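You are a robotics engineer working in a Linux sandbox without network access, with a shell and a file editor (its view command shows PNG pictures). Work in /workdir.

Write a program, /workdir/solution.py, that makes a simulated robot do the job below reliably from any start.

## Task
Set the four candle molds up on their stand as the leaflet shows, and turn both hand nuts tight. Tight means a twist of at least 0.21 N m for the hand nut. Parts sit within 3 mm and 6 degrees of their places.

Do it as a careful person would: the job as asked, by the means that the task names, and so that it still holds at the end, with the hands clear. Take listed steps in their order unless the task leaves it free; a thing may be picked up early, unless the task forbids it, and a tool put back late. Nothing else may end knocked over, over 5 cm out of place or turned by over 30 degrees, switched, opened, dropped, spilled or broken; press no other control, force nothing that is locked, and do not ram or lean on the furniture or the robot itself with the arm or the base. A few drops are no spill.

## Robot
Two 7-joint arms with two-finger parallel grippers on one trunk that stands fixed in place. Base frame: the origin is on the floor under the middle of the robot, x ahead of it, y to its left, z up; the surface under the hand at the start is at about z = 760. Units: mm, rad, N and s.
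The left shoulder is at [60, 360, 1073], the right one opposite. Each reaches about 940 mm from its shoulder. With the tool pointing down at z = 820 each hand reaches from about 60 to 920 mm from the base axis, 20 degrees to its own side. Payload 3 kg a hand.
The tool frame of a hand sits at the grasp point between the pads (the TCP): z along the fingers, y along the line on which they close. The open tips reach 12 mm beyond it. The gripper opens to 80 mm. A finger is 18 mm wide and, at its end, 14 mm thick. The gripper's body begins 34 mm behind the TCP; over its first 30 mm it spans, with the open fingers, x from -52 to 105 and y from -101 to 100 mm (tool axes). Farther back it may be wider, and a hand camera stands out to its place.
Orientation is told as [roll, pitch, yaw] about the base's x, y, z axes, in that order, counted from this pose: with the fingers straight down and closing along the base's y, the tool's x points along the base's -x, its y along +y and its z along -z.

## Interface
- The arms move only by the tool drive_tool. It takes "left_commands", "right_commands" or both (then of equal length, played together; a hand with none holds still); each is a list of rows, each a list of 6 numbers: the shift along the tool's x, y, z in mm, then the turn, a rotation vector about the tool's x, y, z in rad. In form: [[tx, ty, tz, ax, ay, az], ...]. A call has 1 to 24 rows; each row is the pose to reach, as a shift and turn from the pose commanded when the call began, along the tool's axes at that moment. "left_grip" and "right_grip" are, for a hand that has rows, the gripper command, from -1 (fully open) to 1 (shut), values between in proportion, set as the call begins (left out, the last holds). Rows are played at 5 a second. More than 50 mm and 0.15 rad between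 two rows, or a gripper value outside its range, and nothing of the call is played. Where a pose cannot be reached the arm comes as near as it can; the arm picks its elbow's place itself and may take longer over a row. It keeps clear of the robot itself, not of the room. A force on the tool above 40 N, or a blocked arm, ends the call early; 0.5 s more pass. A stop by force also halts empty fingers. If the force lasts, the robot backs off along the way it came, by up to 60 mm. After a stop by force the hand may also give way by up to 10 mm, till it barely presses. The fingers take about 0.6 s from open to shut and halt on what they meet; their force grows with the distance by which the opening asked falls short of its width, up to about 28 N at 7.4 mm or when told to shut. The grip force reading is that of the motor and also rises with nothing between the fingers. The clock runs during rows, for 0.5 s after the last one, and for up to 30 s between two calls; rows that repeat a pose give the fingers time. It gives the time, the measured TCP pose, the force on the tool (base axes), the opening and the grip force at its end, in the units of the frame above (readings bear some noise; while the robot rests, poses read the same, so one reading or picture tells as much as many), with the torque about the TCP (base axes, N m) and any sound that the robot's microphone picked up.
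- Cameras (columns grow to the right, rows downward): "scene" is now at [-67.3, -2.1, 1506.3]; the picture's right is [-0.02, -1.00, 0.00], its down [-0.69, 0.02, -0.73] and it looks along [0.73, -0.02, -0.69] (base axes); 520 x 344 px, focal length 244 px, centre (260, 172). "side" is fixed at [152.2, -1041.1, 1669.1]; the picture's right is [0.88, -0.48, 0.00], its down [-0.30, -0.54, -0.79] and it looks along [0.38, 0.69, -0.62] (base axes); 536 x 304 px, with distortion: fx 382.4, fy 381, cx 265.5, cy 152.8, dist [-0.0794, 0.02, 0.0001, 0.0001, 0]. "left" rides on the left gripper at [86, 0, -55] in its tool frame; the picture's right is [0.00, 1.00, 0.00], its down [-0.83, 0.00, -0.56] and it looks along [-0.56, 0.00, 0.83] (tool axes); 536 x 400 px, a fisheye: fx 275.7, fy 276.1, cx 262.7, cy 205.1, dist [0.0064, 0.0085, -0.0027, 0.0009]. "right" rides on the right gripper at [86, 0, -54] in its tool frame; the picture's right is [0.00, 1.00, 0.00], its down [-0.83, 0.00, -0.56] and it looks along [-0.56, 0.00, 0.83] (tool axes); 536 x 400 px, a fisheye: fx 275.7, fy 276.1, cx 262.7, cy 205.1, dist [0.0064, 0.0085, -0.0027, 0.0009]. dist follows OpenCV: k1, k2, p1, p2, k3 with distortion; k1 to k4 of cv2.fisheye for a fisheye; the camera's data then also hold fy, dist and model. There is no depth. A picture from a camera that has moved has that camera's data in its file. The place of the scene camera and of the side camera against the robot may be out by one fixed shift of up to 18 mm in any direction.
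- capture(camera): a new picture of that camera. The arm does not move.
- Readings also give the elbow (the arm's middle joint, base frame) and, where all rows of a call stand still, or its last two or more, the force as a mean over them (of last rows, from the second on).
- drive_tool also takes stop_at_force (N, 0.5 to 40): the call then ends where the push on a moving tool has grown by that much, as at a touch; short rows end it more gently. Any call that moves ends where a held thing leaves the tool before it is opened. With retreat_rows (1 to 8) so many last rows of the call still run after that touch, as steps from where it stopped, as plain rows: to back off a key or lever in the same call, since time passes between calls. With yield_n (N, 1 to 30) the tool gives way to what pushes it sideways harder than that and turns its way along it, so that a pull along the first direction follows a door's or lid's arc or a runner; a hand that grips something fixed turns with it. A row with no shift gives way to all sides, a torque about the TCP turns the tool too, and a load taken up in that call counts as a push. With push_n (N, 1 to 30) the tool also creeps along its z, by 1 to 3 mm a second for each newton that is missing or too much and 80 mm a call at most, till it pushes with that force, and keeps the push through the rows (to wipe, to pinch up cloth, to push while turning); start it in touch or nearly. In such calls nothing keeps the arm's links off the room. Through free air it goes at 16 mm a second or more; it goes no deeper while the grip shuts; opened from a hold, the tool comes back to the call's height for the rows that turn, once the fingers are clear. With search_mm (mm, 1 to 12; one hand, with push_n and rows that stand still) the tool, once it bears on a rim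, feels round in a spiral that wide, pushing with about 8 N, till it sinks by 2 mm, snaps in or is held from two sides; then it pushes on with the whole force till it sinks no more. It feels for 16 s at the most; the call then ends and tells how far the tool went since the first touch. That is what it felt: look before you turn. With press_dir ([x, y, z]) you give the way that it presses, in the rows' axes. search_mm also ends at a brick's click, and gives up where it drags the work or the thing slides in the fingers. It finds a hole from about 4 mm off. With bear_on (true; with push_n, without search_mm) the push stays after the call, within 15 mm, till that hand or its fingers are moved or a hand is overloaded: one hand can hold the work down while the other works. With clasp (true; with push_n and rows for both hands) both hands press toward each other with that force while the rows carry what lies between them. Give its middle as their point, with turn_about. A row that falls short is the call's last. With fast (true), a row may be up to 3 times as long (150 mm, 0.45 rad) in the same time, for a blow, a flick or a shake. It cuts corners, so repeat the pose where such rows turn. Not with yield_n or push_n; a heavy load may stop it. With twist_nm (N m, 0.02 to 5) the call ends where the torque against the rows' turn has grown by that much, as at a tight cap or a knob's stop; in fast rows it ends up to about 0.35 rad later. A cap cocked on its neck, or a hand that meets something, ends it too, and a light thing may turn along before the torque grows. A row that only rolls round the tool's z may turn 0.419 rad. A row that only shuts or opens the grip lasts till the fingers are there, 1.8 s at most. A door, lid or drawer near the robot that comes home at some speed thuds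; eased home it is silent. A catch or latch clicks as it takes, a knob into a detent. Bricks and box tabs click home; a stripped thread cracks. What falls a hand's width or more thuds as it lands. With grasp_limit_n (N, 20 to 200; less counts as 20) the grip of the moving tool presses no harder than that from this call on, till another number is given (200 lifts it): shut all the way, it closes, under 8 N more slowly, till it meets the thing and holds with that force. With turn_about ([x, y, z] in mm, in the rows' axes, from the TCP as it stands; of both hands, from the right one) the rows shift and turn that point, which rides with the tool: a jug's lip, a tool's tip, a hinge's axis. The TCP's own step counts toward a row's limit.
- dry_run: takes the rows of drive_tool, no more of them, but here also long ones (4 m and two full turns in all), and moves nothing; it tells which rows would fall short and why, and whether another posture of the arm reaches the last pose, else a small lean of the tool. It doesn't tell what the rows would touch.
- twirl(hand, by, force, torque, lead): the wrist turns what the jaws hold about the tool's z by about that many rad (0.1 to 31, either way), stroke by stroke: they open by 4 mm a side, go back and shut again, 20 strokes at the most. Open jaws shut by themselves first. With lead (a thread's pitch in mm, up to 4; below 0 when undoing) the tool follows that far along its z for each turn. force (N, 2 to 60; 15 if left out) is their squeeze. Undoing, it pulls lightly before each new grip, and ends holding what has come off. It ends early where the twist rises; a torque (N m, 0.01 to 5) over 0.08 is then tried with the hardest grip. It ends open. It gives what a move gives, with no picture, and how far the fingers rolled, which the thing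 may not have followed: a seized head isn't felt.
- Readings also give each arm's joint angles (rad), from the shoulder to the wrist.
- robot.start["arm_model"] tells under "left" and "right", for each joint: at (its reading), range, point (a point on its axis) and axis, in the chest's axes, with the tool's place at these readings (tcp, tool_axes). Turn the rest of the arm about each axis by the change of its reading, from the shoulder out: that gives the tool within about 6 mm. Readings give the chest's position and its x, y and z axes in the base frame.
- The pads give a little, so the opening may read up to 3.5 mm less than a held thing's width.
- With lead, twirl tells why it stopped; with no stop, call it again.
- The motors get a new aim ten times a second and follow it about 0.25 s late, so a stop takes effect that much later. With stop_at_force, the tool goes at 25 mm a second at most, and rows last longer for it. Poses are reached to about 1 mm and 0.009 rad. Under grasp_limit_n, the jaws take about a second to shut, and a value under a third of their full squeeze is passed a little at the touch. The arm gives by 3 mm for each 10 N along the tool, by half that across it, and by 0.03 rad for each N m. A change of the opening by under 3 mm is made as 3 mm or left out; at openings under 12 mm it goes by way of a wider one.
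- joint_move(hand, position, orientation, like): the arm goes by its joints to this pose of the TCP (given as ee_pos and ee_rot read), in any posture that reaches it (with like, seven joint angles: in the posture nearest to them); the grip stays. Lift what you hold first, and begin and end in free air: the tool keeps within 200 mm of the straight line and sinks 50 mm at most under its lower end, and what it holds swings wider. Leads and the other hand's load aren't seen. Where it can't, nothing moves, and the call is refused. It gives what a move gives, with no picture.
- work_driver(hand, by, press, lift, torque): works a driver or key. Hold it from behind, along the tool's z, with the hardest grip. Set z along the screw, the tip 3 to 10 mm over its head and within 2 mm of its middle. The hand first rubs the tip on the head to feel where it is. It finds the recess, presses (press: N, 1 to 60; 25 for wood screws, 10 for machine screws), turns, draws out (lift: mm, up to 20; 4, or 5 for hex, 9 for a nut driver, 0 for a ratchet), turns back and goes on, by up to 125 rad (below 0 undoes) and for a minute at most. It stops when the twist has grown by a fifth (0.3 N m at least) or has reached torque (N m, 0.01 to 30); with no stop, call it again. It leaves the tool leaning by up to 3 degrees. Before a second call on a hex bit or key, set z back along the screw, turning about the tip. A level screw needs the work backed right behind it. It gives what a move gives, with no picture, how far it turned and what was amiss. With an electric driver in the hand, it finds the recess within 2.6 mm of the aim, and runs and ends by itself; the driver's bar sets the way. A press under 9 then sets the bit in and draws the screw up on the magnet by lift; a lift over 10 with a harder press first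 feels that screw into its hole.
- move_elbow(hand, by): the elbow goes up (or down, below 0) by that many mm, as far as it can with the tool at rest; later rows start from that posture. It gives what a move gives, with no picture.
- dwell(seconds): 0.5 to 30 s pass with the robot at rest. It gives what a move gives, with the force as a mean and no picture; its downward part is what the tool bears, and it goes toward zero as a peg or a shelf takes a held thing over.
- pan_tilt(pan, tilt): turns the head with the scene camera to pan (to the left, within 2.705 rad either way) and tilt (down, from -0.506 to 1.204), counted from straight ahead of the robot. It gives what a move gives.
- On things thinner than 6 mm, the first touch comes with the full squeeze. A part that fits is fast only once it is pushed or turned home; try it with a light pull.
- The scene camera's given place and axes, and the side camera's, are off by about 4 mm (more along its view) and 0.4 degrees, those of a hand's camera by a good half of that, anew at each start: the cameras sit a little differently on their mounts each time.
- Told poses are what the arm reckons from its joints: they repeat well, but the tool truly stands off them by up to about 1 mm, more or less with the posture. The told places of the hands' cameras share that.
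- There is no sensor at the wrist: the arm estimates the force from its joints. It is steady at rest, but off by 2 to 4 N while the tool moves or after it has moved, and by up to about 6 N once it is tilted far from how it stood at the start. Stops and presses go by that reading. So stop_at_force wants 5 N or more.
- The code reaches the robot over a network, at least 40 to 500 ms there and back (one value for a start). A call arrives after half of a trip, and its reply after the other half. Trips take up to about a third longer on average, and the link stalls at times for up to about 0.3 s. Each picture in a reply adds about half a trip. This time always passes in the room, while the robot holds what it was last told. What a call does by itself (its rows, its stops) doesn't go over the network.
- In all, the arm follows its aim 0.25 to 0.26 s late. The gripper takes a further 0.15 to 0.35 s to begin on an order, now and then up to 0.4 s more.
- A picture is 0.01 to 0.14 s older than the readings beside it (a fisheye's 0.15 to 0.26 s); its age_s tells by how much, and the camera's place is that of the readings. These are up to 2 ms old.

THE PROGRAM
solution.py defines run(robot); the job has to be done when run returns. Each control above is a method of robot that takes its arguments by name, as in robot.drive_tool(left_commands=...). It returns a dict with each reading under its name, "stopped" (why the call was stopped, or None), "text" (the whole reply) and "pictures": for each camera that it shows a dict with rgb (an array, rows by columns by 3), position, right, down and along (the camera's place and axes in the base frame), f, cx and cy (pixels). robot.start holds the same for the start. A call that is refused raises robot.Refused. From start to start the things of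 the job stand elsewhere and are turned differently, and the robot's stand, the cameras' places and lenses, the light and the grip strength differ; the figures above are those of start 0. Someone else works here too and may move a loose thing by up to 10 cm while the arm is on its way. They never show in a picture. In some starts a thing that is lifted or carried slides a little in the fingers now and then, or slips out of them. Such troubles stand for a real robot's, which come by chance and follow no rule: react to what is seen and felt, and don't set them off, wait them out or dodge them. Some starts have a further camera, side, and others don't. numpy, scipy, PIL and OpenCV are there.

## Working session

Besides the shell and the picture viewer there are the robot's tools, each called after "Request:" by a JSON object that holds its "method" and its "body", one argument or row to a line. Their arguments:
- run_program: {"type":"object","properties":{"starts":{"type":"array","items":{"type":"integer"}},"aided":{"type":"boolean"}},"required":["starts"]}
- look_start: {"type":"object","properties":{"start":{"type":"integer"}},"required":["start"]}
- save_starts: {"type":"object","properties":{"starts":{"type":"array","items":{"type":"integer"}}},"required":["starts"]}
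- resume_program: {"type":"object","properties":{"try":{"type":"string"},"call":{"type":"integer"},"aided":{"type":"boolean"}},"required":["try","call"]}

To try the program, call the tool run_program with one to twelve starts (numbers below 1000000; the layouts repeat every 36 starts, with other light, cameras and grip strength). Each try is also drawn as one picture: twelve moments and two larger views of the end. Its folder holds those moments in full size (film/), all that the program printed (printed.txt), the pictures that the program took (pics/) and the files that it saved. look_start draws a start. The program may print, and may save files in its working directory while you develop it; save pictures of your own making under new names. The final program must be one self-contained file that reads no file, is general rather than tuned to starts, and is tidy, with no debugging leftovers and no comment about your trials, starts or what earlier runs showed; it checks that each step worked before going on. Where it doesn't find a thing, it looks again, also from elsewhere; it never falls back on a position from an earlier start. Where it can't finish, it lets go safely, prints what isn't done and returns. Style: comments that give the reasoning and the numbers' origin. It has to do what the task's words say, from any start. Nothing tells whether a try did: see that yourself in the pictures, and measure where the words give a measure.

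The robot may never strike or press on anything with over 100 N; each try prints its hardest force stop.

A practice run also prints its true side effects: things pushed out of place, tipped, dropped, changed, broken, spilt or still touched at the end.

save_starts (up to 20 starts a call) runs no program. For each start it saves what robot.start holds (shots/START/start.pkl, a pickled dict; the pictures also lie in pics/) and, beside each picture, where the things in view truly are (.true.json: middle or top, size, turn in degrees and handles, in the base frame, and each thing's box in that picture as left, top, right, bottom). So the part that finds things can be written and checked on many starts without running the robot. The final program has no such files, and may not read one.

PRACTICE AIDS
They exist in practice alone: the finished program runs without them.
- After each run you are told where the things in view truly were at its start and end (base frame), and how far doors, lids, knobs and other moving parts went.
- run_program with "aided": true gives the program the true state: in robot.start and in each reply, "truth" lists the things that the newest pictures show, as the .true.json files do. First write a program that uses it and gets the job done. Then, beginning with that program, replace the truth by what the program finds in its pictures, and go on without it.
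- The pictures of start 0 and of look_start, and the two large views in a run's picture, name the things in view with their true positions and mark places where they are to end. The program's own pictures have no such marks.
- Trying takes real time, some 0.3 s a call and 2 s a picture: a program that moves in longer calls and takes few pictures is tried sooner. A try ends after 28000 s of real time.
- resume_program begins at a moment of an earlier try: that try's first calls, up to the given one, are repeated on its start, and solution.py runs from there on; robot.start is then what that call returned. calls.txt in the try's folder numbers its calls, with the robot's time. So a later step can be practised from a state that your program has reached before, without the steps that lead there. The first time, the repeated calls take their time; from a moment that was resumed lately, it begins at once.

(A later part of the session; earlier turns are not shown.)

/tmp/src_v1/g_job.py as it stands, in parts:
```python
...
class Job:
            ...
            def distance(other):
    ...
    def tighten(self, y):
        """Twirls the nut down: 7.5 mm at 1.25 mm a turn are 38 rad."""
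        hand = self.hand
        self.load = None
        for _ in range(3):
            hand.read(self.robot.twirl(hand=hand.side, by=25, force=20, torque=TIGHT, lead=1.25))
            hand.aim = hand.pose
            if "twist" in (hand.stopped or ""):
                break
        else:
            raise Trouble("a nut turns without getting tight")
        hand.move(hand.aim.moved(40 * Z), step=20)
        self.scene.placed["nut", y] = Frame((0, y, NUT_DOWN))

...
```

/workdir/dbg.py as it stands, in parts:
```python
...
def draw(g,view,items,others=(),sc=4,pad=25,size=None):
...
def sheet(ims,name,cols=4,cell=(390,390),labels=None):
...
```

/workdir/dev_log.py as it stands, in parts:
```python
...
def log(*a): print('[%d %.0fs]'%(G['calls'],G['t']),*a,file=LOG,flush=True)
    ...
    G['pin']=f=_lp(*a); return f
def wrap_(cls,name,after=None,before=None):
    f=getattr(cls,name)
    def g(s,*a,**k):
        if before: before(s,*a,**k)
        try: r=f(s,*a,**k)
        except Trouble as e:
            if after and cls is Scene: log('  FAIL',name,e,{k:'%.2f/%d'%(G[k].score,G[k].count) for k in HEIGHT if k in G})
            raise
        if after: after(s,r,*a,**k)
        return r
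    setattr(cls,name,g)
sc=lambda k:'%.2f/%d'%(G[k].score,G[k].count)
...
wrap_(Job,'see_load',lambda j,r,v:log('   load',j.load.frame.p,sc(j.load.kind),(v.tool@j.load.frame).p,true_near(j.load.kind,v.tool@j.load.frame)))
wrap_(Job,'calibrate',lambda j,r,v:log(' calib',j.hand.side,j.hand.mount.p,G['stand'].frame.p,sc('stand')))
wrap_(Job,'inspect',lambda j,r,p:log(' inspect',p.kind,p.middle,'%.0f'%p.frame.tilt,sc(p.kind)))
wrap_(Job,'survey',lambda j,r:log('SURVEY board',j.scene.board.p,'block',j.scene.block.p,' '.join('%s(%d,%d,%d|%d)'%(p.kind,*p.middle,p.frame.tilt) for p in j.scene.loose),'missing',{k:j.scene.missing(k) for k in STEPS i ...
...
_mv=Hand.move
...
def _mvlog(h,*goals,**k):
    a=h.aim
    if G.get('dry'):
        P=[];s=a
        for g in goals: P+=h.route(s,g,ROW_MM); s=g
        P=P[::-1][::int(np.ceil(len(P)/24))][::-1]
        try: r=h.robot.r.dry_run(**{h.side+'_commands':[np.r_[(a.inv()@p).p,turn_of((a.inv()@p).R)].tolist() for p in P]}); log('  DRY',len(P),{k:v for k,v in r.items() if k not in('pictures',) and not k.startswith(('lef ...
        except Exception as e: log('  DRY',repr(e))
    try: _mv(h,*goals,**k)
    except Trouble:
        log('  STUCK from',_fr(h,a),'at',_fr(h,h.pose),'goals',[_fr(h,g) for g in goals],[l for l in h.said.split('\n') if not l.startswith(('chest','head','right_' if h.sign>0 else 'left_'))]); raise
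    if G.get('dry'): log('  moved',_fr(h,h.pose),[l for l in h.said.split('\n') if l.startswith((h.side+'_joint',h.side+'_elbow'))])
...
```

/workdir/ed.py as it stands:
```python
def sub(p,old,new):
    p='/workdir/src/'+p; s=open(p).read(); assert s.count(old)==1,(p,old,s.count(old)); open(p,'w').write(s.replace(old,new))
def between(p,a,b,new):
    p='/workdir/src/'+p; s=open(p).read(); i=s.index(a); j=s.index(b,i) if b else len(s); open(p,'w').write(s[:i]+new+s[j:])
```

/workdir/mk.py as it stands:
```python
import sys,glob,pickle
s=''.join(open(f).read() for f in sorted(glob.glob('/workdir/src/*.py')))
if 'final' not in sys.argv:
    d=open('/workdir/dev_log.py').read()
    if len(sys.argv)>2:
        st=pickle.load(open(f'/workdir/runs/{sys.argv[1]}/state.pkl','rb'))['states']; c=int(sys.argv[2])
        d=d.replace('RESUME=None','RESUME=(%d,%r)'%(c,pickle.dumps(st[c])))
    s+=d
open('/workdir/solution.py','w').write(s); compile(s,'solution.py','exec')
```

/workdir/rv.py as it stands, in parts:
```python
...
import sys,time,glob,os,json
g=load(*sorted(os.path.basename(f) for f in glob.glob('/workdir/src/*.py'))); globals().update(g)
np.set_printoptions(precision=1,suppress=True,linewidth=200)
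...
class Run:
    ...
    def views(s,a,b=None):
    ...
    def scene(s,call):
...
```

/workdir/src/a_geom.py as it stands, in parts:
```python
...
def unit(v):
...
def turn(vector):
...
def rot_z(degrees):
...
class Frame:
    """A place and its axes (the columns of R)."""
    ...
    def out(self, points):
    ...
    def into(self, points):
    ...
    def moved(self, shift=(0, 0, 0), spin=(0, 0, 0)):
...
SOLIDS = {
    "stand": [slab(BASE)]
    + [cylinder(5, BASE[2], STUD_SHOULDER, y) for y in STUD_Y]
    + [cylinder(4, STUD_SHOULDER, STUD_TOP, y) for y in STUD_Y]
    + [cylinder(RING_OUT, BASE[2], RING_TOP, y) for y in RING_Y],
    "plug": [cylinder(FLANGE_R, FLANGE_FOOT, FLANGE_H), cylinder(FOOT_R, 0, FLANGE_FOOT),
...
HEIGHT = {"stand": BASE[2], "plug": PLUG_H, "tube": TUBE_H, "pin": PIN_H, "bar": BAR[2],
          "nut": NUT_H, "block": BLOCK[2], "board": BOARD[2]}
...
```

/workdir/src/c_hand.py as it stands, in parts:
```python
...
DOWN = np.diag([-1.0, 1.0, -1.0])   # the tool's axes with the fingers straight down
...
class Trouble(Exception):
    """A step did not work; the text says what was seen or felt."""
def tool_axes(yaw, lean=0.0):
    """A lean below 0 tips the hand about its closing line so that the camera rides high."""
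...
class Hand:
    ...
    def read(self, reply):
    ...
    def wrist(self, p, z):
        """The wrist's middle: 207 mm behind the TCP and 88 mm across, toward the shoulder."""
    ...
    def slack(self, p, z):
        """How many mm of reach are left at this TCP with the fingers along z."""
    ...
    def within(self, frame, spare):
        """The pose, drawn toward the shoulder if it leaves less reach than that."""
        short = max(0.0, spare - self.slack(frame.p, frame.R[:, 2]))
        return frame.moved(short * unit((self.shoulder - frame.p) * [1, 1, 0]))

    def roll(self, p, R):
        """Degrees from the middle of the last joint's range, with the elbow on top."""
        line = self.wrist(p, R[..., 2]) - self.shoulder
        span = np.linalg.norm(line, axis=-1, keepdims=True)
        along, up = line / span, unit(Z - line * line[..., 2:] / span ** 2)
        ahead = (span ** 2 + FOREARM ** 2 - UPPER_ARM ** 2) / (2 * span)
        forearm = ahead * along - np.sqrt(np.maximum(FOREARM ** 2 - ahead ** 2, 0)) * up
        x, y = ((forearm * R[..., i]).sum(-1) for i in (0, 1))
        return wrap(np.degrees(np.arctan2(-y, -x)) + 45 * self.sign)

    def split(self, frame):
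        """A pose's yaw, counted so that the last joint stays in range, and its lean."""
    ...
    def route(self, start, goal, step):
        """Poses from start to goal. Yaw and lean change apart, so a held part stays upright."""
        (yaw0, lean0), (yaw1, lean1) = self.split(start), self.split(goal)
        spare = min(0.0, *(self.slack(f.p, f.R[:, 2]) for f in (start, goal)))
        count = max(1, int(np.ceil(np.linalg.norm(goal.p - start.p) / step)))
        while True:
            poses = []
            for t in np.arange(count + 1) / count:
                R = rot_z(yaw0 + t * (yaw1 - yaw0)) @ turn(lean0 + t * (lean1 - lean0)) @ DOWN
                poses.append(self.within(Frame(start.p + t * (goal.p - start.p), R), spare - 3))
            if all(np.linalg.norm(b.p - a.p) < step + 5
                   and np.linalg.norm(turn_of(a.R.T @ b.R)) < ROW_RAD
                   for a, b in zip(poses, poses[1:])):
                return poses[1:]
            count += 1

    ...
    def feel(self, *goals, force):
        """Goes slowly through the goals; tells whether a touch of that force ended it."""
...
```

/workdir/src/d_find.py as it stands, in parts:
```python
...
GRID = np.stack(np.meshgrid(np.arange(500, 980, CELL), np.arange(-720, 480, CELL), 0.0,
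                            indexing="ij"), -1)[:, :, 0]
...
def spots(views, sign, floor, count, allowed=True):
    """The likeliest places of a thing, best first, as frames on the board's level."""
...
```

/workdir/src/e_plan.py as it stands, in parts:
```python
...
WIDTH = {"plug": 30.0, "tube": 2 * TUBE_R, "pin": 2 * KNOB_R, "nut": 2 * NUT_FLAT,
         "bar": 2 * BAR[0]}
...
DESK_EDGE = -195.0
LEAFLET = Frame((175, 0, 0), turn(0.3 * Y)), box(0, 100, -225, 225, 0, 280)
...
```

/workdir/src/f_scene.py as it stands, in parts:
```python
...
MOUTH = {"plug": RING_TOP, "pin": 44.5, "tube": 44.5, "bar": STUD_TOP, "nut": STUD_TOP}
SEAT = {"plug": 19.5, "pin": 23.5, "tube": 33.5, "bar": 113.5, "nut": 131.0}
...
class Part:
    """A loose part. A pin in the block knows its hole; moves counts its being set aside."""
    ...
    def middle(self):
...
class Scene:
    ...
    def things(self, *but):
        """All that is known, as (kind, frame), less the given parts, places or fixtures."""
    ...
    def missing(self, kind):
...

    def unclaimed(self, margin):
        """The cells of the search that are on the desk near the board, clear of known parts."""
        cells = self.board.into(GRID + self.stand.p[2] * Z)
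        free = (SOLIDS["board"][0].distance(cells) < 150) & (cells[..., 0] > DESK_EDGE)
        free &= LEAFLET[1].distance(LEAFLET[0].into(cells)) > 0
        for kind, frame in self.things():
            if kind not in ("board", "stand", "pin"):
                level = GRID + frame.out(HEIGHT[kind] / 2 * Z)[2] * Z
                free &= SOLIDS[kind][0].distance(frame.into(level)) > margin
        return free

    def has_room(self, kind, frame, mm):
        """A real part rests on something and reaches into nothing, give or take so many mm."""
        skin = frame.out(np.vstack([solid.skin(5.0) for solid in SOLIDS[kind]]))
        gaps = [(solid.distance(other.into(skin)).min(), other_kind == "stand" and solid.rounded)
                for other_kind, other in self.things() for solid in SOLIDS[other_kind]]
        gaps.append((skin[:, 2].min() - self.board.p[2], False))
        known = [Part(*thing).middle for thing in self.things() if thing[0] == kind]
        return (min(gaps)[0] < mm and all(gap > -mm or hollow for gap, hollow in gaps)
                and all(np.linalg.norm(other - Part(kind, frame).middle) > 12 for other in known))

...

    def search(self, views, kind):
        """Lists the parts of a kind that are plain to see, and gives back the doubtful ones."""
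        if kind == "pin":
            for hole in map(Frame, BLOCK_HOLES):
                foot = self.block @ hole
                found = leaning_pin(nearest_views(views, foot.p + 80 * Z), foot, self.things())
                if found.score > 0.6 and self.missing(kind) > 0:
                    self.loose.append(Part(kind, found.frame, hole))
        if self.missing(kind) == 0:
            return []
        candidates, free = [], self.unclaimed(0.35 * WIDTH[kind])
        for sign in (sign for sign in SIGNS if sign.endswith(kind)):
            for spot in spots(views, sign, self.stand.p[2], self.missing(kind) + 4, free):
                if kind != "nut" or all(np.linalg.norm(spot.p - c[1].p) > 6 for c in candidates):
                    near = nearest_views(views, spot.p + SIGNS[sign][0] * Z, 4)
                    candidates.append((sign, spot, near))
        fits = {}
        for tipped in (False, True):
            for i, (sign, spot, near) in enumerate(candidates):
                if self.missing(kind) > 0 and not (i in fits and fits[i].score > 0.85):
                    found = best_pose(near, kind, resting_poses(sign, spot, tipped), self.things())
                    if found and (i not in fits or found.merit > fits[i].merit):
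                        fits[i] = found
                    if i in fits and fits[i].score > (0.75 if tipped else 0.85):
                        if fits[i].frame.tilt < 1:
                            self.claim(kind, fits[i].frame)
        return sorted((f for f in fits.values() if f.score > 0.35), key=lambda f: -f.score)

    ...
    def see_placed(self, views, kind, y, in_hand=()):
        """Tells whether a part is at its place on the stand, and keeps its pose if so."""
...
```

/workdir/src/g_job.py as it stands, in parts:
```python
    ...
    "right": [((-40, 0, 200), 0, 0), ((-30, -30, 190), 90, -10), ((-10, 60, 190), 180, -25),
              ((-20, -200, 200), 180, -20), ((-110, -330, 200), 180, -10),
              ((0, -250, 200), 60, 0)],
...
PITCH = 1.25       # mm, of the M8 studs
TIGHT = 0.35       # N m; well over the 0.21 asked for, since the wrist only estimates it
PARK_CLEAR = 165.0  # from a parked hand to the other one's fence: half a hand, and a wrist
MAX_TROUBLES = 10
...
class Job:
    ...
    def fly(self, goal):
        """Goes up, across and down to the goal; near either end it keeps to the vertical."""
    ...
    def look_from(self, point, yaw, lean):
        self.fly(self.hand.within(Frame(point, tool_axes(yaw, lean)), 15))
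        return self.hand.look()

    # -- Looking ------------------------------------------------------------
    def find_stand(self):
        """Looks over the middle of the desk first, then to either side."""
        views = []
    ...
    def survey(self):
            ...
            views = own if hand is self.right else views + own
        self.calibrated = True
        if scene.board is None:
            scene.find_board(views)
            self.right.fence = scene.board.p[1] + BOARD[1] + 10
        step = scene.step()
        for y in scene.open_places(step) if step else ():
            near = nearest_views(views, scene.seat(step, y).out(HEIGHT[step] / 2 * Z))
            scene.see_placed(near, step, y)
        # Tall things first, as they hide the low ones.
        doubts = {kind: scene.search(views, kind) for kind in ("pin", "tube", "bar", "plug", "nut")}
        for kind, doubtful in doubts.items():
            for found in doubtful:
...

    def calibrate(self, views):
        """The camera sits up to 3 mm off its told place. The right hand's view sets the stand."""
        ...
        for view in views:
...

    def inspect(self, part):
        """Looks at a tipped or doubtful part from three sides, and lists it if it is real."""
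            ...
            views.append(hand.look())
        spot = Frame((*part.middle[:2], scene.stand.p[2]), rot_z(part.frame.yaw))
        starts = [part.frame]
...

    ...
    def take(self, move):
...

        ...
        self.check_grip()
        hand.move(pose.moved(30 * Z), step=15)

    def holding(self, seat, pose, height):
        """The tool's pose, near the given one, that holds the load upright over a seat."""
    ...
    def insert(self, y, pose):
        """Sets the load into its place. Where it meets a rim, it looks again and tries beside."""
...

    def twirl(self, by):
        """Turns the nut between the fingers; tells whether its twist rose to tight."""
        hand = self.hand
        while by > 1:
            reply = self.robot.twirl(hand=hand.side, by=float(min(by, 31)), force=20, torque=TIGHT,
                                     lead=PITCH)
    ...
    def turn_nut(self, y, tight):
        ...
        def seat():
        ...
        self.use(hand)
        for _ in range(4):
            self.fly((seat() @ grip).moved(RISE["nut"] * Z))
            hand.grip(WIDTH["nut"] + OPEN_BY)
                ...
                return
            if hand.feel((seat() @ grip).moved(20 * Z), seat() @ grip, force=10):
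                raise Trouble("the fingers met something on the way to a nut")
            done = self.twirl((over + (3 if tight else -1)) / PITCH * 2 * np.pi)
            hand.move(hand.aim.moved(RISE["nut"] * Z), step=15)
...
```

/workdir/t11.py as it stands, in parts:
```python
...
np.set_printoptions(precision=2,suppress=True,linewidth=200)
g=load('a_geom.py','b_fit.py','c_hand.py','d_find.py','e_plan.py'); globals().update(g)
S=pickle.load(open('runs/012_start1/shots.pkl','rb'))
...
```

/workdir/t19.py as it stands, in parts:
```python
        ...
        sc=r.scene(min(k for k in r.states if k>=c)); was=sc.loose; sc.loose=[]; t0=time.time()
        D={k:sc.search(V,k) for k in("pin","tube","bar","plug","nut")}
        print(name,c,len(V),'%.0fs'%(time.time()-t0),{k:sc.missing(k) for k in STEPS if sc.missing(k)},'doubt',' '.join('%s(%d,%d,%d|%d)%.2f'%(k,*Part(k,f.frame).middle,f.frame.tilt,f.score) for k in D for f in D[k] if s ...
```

```bash
cd /workdir && cat > /tmp/e.py <<'EOF'
import sys; sys.path.insert(0,'/workdir')
from ed import *
between('c_hand.py','        short = max(0.0, spare','    def roll(','''        for _ in range(3):
            inward = unit((self.shoulder - self.wrist(frame.p, frame.R[:, 2])) * [1, 1, 0])
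            frame = frame.moved(max(0.0, spare - self.slack(frame.p, frame.R[:, 2])) * inward)
        return frame

''')
between('c_hand.py','        spare = min(0.0, *(self.slack','            if all(np.linalg.norm(b.p','''        least = min(self.slack(f.p, f.R[:, 2]) for f in (start, goal)) - 3
        sweep = np.linalg.norm((goal.p - start.p)[:2]) + 3 * abs(yaw1 - yaw0)
        count = max(1, int(np.ceil(np.linalg.norm(goal.p - start.p) / step)))
        while True:
            poses = []
            for t in np.arange(count + 1) / count:
                R = rot_z(yaw0 + t * (yaw1 - yaw0)) @ turn(lean0 + t * (lean1 - lean0)) @ DOWN
                # A stretched arm stalls, so a wide sweep bows inward to leave 30 mm of reach.
                spare = min(30, least + 0.3 * sweep * min(t, 1 - t))
                poses.append(self.within(Frame(start.p + t * (goal.p - start.p), R), spare))
''')
sub('g_job.py','''((-20, -200, 200), 180, -20), ((-110, -330, 200), 180, -10),''','''((-20, -200, 200), 170, -20), ((-110, -330, 200), 160, -10),''')
sub('g_job.py','''        self.fly(self.hand.within(Frame(point, tool_axes(yaw, lean)), 15))
''','''        try:
            self.fly(self.hand.within(Frame(point, tool_axes(yaw, lean)), 15))
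        except Trouble:      # an arm that only falls short still takes a useful picture
            if self.hand.stopped:
                raise
''')
sub('g_job.py','''TIGHT = 0.35       # N m; well over the 0.21 asked for, since the wrist only estimates it
''','''# N m to ask for, try by try. The wrist only estimates the twist, so these lie well over the
# 0.21 of the task; the pads slip on the nut at 0.3 to 0.4, so a weak grip needs the lower one.
TWISTS = (0.35, 0.35, 0.35, 0.27, 0.27)
''')
sub('g_job.py','''    def twirl(self, by):
        """Turns the nut between the fingers; tells whether its twist rose to tight."""''','''    def twirl(self, by, twist):
        """Turns the nut between the fingers; tells whether the twist rose that high."""''')
sub('g_job.py','force=20, torque=TIGHT,','force=20, torque=twist,')
sub('g_job.py','        for _ in range(4):\n            self.fly((seat() @ grip)','        for twist in TWISTS + (None,):\n            self.fly((seat() @ grip)')
sub('g_job.py','''                return
            if hand.feel((seat()''','''                return
            if twist is None:
                raise Trouble("a nut does not come down tight")
            if hand.feel((seat()''')
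sub('g_job.py','/ PITCH * 2 * np.pi)','/ PITCH * 2 * np.pi, twist)')
sub('g_job.py','''step=15)
        raise Trouble("a nut does not come down tight")
''','''step=15)
''')
EOF
python3 /tmp/e.py; cat > t27.py <<'EOF'
from rv import *
import re
ims=[];lab=[]
for name in sys.argv[1:]:
    r=Run(name); t=open(r.d+'/log.txt').read()
    for m in re.split(r'\n(?=\[\d+ \d+s\] MOVE)',t)[1:]:
        if 'MOVE nut' not in m: continue
        l=re.findall(r'\[(\d+) \d+s\]    load \[([^\]]*)\] ([\d./]+)',m)[1]
        v=r.views(int(l[0]))[0]; p=np.array(l[1].split(),float); R=v.tool.R.T@rot_z(v.tool.yaw)
        ims.append(draw(g,v,[('nut',v.tool@Frame(p,R))],sc=4,pad=30)); lab.append(name[4:]+' '+l[0]+' '+l[2])
sheet(ims,'v/a.png',3,(460,380),lab)
EOF
python3 t27.py 016_start69 016_start46 016_start38
```

```text
(no output)
```

View /workdir/v/a.png

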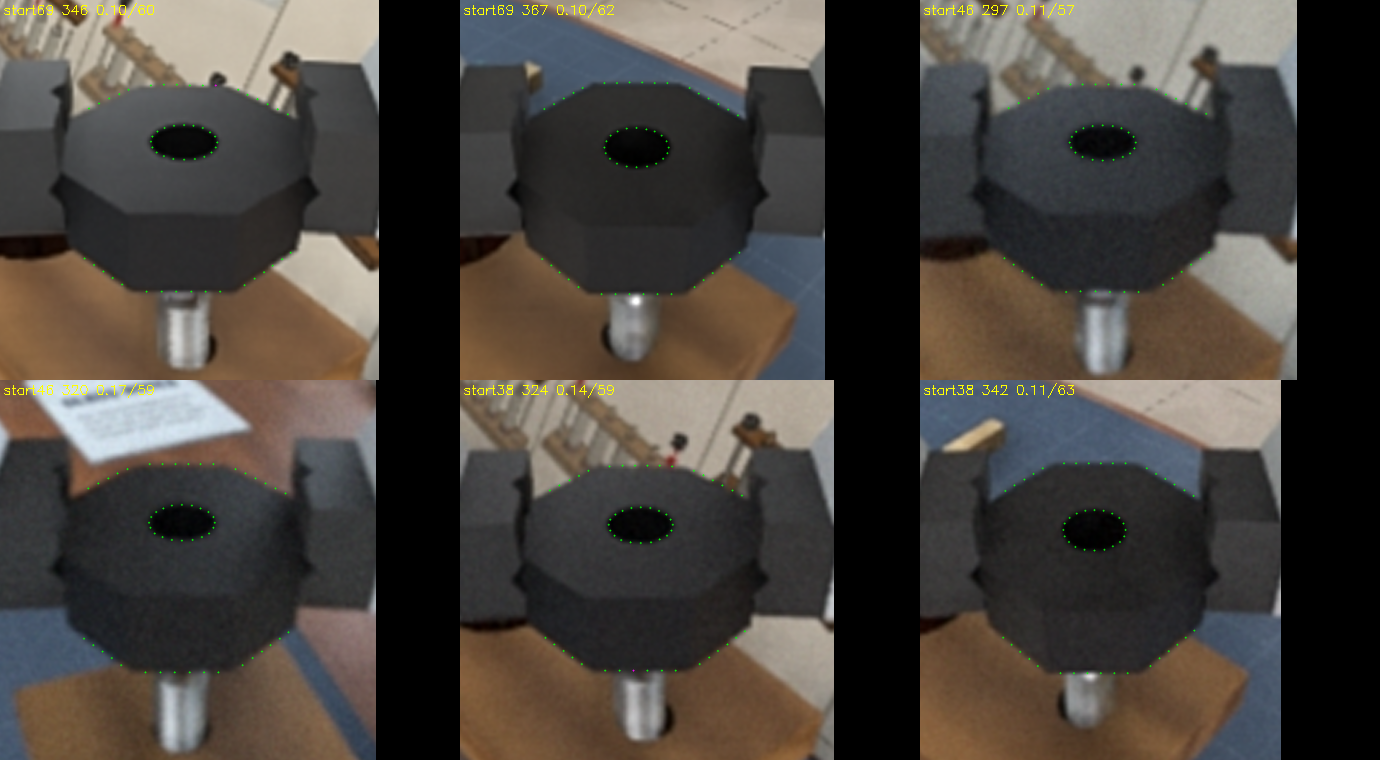

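```bash
cd /workdir && (timeout 570 python3 t20.py $(seq 0 17) > /tmp/p1.txt 2>&1 & timeout 570 python3 t20.py $(seq 18 35) > /tmp/p2.txt 2>&1; wait); cat /tmp/p1.txt /tmp/p2.txt | cut -c1-220
```

```text
0  pl:r25/-45 pl:l28/-38 tu:r7/-45 [tube l9/-22>665,104] nu:r1/-6 49s
1  tu:r7/-45 [tube l2/-0>695,75] [tube l6/-22>650,134] nu:r1/-6 55s
2  pl:r13/-45 [tube l2/-0>695,45] pl:l26/-38 tu:r6/-45 tu:r21/22 [tube l6/-22>665,120] nu:r1/-6 52s
3  pl:l23/-38 tu:r7/-45 [tube l4/-15>635,74] [tube l20/-53>665,105] nu:r1/-6 55s
4  [plug l4/-0>620,90] tu:r7/-45 [tube l4/-15>635,74] [tube l15/-30>620,44] nu:r1/-6 55s
5  [plug l16/-22>620,44] tu:r7/-45 [tube l2/-15>635,74] [tube l12/-22>665,105] nu:r1/-6 55s
6  pl:r9/-45 tu:r8/-45 tu:r27/30 [tube l5/-15>650,60] [nut r81/38>649,-30] nu:r1/-6 50s
7  tu:r7/-45 tu:r16/-30 [tube l4/-7>650,135] nu:r1/-6 49s
8  pl:r25/-53 [tube l3/-0>620,105] [tube l1/-7>710,105] pl:l25/-38 tu:r6/-45 tu:r15/30 nu:r1/-6 56s
9  tu:l9/-45 [tube l8/-22>635,155] [nut r2/-0>620,65] nu:l3/-4 55s
18  [tube l3/-0>665,90] [tube l1/-7>620,150] pl:l27/-38 tu:r7/-45 [tube l9/-30>695,75] nu:r1/-6 67s
19  pl:r20/-53 pl:l21/-53 tu:r8/-45 [tube l4/-15>635,75] [tube l12/-22>665,105] [nut r81/38>649,-30] nu:r1/-6 54s
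20  [plug l6/-15>635,149] [tube l2/-0>620,90] [tube l1/-0>695,150] pl:l26/-38 tu:r6/-45 [tube l12/-22>665,105] nu:r1/-6 64s
21  pl:l31/-38 tu:r7/-45 [tube l4/-22>650,134] [tube l12/-22>665,105] nu:r1/-6 57s
22  pl:r10/-45 tu:r7/-45 [tube l2/-15>635,75] [tube l10/-22>665,105] nu:r1/-6 53s
23  pl:l28/-38 tu:r7/-45 [tube l7/-22>665,120] [tube l12/-22>665,105] nu:r1/-6 48s
24  pl:r9/-45 tu:r7/-45 [tube l5/-22>665,119] [tube l14/-30>620,44] nu:r1/-6 52s
25  tu:l8/-45 [tube l4/-15>620,220] [nut r2/-0>620,-185] 56s
26  [tube l2/-0>620,90] [tube l4/-15>710,44] pl:l30/-38 tu:r6/-45 [tube l22/-53>665,105] nu:r1/-6 54s
27  [plug l8/-15>620,149] tu:l10/-45 tu:r21/-30 [tube l12/-22>665,104] nu:r1/-6 50s
```

```bash
cd /workdir && cat > /tmp/e.py <<'EOF'
import sys; sys.path.insert(0,'/workdir')
from ed import *
between('f_scene.py','    def unclaimed(self, margin):','    def has_room(','''    def unclaimed(self, margin, raised):
        """The cells of the search that are clear of known parts, on the desk or else on wood."""
        cells = self.board.into(GRID + self.stand.p[2] * Z)
        free = (SOLIDS["board"][0].distance(cells) < 150) & (cells[..., 0] > DESK_EDGE)
        free &= LEAFLET[1].distance(LEAFLET[0].into(cells)) > 0
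        wood = np.zeros_like(free)
        for kind, frame in self.things("board"):
            level = GRID + frame.out(HEIGHT[kind] / 2 * Z)[2] * Z
            gap = SOLIDS[kind][0].distance(frame.into(level))
            if kind == "stand" or raised and kind in ("bar", "block"):
                wood |= gap < 0
            elif kind != "pin":
                free &= gap > margin
        return free & (wood == raised)

''')
sub('f_scene.py','''    def search(self, views, kind):
        """Lists the parts of a kind that are plain to see, and gives back the doubtful ones."""
        if kind == "pin":
''','''    def search(self, views, kind, raised):
        """Lists the parts of a kind that are plain to see, and gives back the doubtful ones.

        Raised, it looks for dropped ones on the stand, the bar and the block, all about 20 mm high.
        """
        if kind == "pin" and not raised:
''')
sub('f_scene.py','''        candidates, free = [], self.unclaimed(0.35 * WIDTH[kind])
''','''        candidates, free = [], self.unclaimed(0.35 * WIDTH[kind], raised)
        floor = self.stand.p[2] + 20 * raised
''')
sub('f_scene.py','spots(views, sign, self.stand.p[2], self.missing(kind) + 4, free)','spots(views, sign, floor, self.missing(kind) + 4, free)')
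open('/workdir/src/f_scene.py','a').write('''
    def see_stuck(self, views, kind, y):
        """Lists a part that has caught on the rim of its place as loose, to be set in again."""
        depth = MOUTH[kind] - SEAT[kind]
        starts = [self.seat(kind, y).moved(share * depth * Z, 0.02 * X) for share in (0.5, 1)]
        found = best_pose(views, kind, starts, self.things())
        if found.score > 0.7 and found.count > 40 and self.missing(kind) > 0:
            self.loose.append(Part(kind, found.frame))
''')
between('g_job.py','            scene.see_placed(near, step, y)','    def calibrate(','''            if not scene.see_placed(near, step, y):
                scene.see_stuck(near, step, y)
        for raised in (False, True):      # tall things first, as they hide the low ones
            doubts = [(kind, found) for kind in ("pin", "tube", "bar", "plug", "nut")
                      for found in scene.search(views, kind, raised)]
            for kind, found in doubts:
                if scene.missing(kind) > 0 and scene.has_room(kind, found.frame, 6):
                    self.inspect(Part(kind, found.frame), raised)

''')
sub('g_job.py','def inspect(self, part):','def inspect(self, part, raised):')
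sub('g_job.py','spot = Frame((*part.middle[:2], scene.stand.p[2]), rot_z(part.frame.yaw))','spot = Frame((*part.middle[:2], scene.stand.p[2] + 20 * raised), rot_z(part.frame.yaw))')
s=open('/workdir/dev_log.py').read()
s=s.replace("lambda j,r,p:log(' inspect',p.kind,p.middle,'%.0f'%p.frame.tilt,sc(p.kind))","lambda j,r,p,up:log(' inspect',p.kind,p.middle,'%.0f'%p.frame.tilt,up,sc(p.kind))")
s=s.replace("def wrap_(cls","""_bp=best_pose
def best_pose(v,kind,*a):
    f=_bp(v,kind,*a)
    if f: G[kind]=f
    return f
def wrap_(cls""")
s=s.replace("wrap_(Job,'calibrate'","wrap_(Scene,'see_stuck',lambda s,r,v,k,y:log('   stuck?',k,y,sc(k)))\nwrap_(Job,'calibrate'")
a=s.index("    if G.get('dry'):\n"); b=s.index("    try: _mv(h")
s=s[:a]+s[b:]
open('/workdir/dev_log.py','w').write(s)
EOF
python3 /tmp/e.py; sed -i 's/sc.search(V,k)/sc.search(V,k,False)/' t19.py; sed -i "s/if sc.missing(k)))/if sc.missing(k) and sc.has_room(k,f.frame,6)))/" t19.py; timeout 500 python3 t19.py 016_start71 016_start48 | cut -c1-300; python3 mk.py
```

```text
016_start71 45 11 21s {'plug': 1, 'tube': 1} doubt tube(743,193,778|88)0.80 tube(921,-43,777|96)0.52 tube(743,181,778|91)0.45 tube(893,264,775|91)0.41 tube(906,253,788|79)0.39 tube(676,-199,791|90)0.35 plug(566,71,783|40)0.87 plug(636,-449,780|0)0.68
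016_start71 268 11 11s {'tube': 1} doubt tube(743,193,778|88)0.80 tube(920,-41,783|90)0.54 tube(920,-155,786|88)0.47 tube(919,-140,787|86)0.47 tube(743,180,777|90)0.44 tube(676,-202,792|84)0.41 tube(744,216,776|85)0.36
016_start71 363 11 10s {'tube': 1} doubt tube(743,193,778|88)0.77 tube(919,-42,783|86)0.48 tube(743,181,777|90)0.44 tube(676,-200,792|85)0.42
016_start71 399 11 11s {'tube': 1} doubt tube(743,193,778|88)0.84 tube(920,-43,783|85)0.50 tube(743,180,778|90)0.40 tube(676,-201,792|85)0.39
016_start48 37 11 44s {'nut': 1} doubt nut(556,-145,777|89)0.75 nut(698,-211,778|28)0.57 nut(698,-82,773|70)0.51 nut(697,-113,779|40)0.45 nut(566,-128,776|67)0.45
```

```bash
cd /workdir && cat > /tmp/e.py <<'EOF'
import sys; sys.path.insert(0,'/workdir')
from ed import *
sub('f_scene.py',"known = [Part(*thing).middle for thing in self.things() if thing[0] == kind]","known = [Part(*thing).middle for thing in self.things()]")
EOF
python3 /tmp/e.py; python3 mk.py
```

```text
(no output)
```

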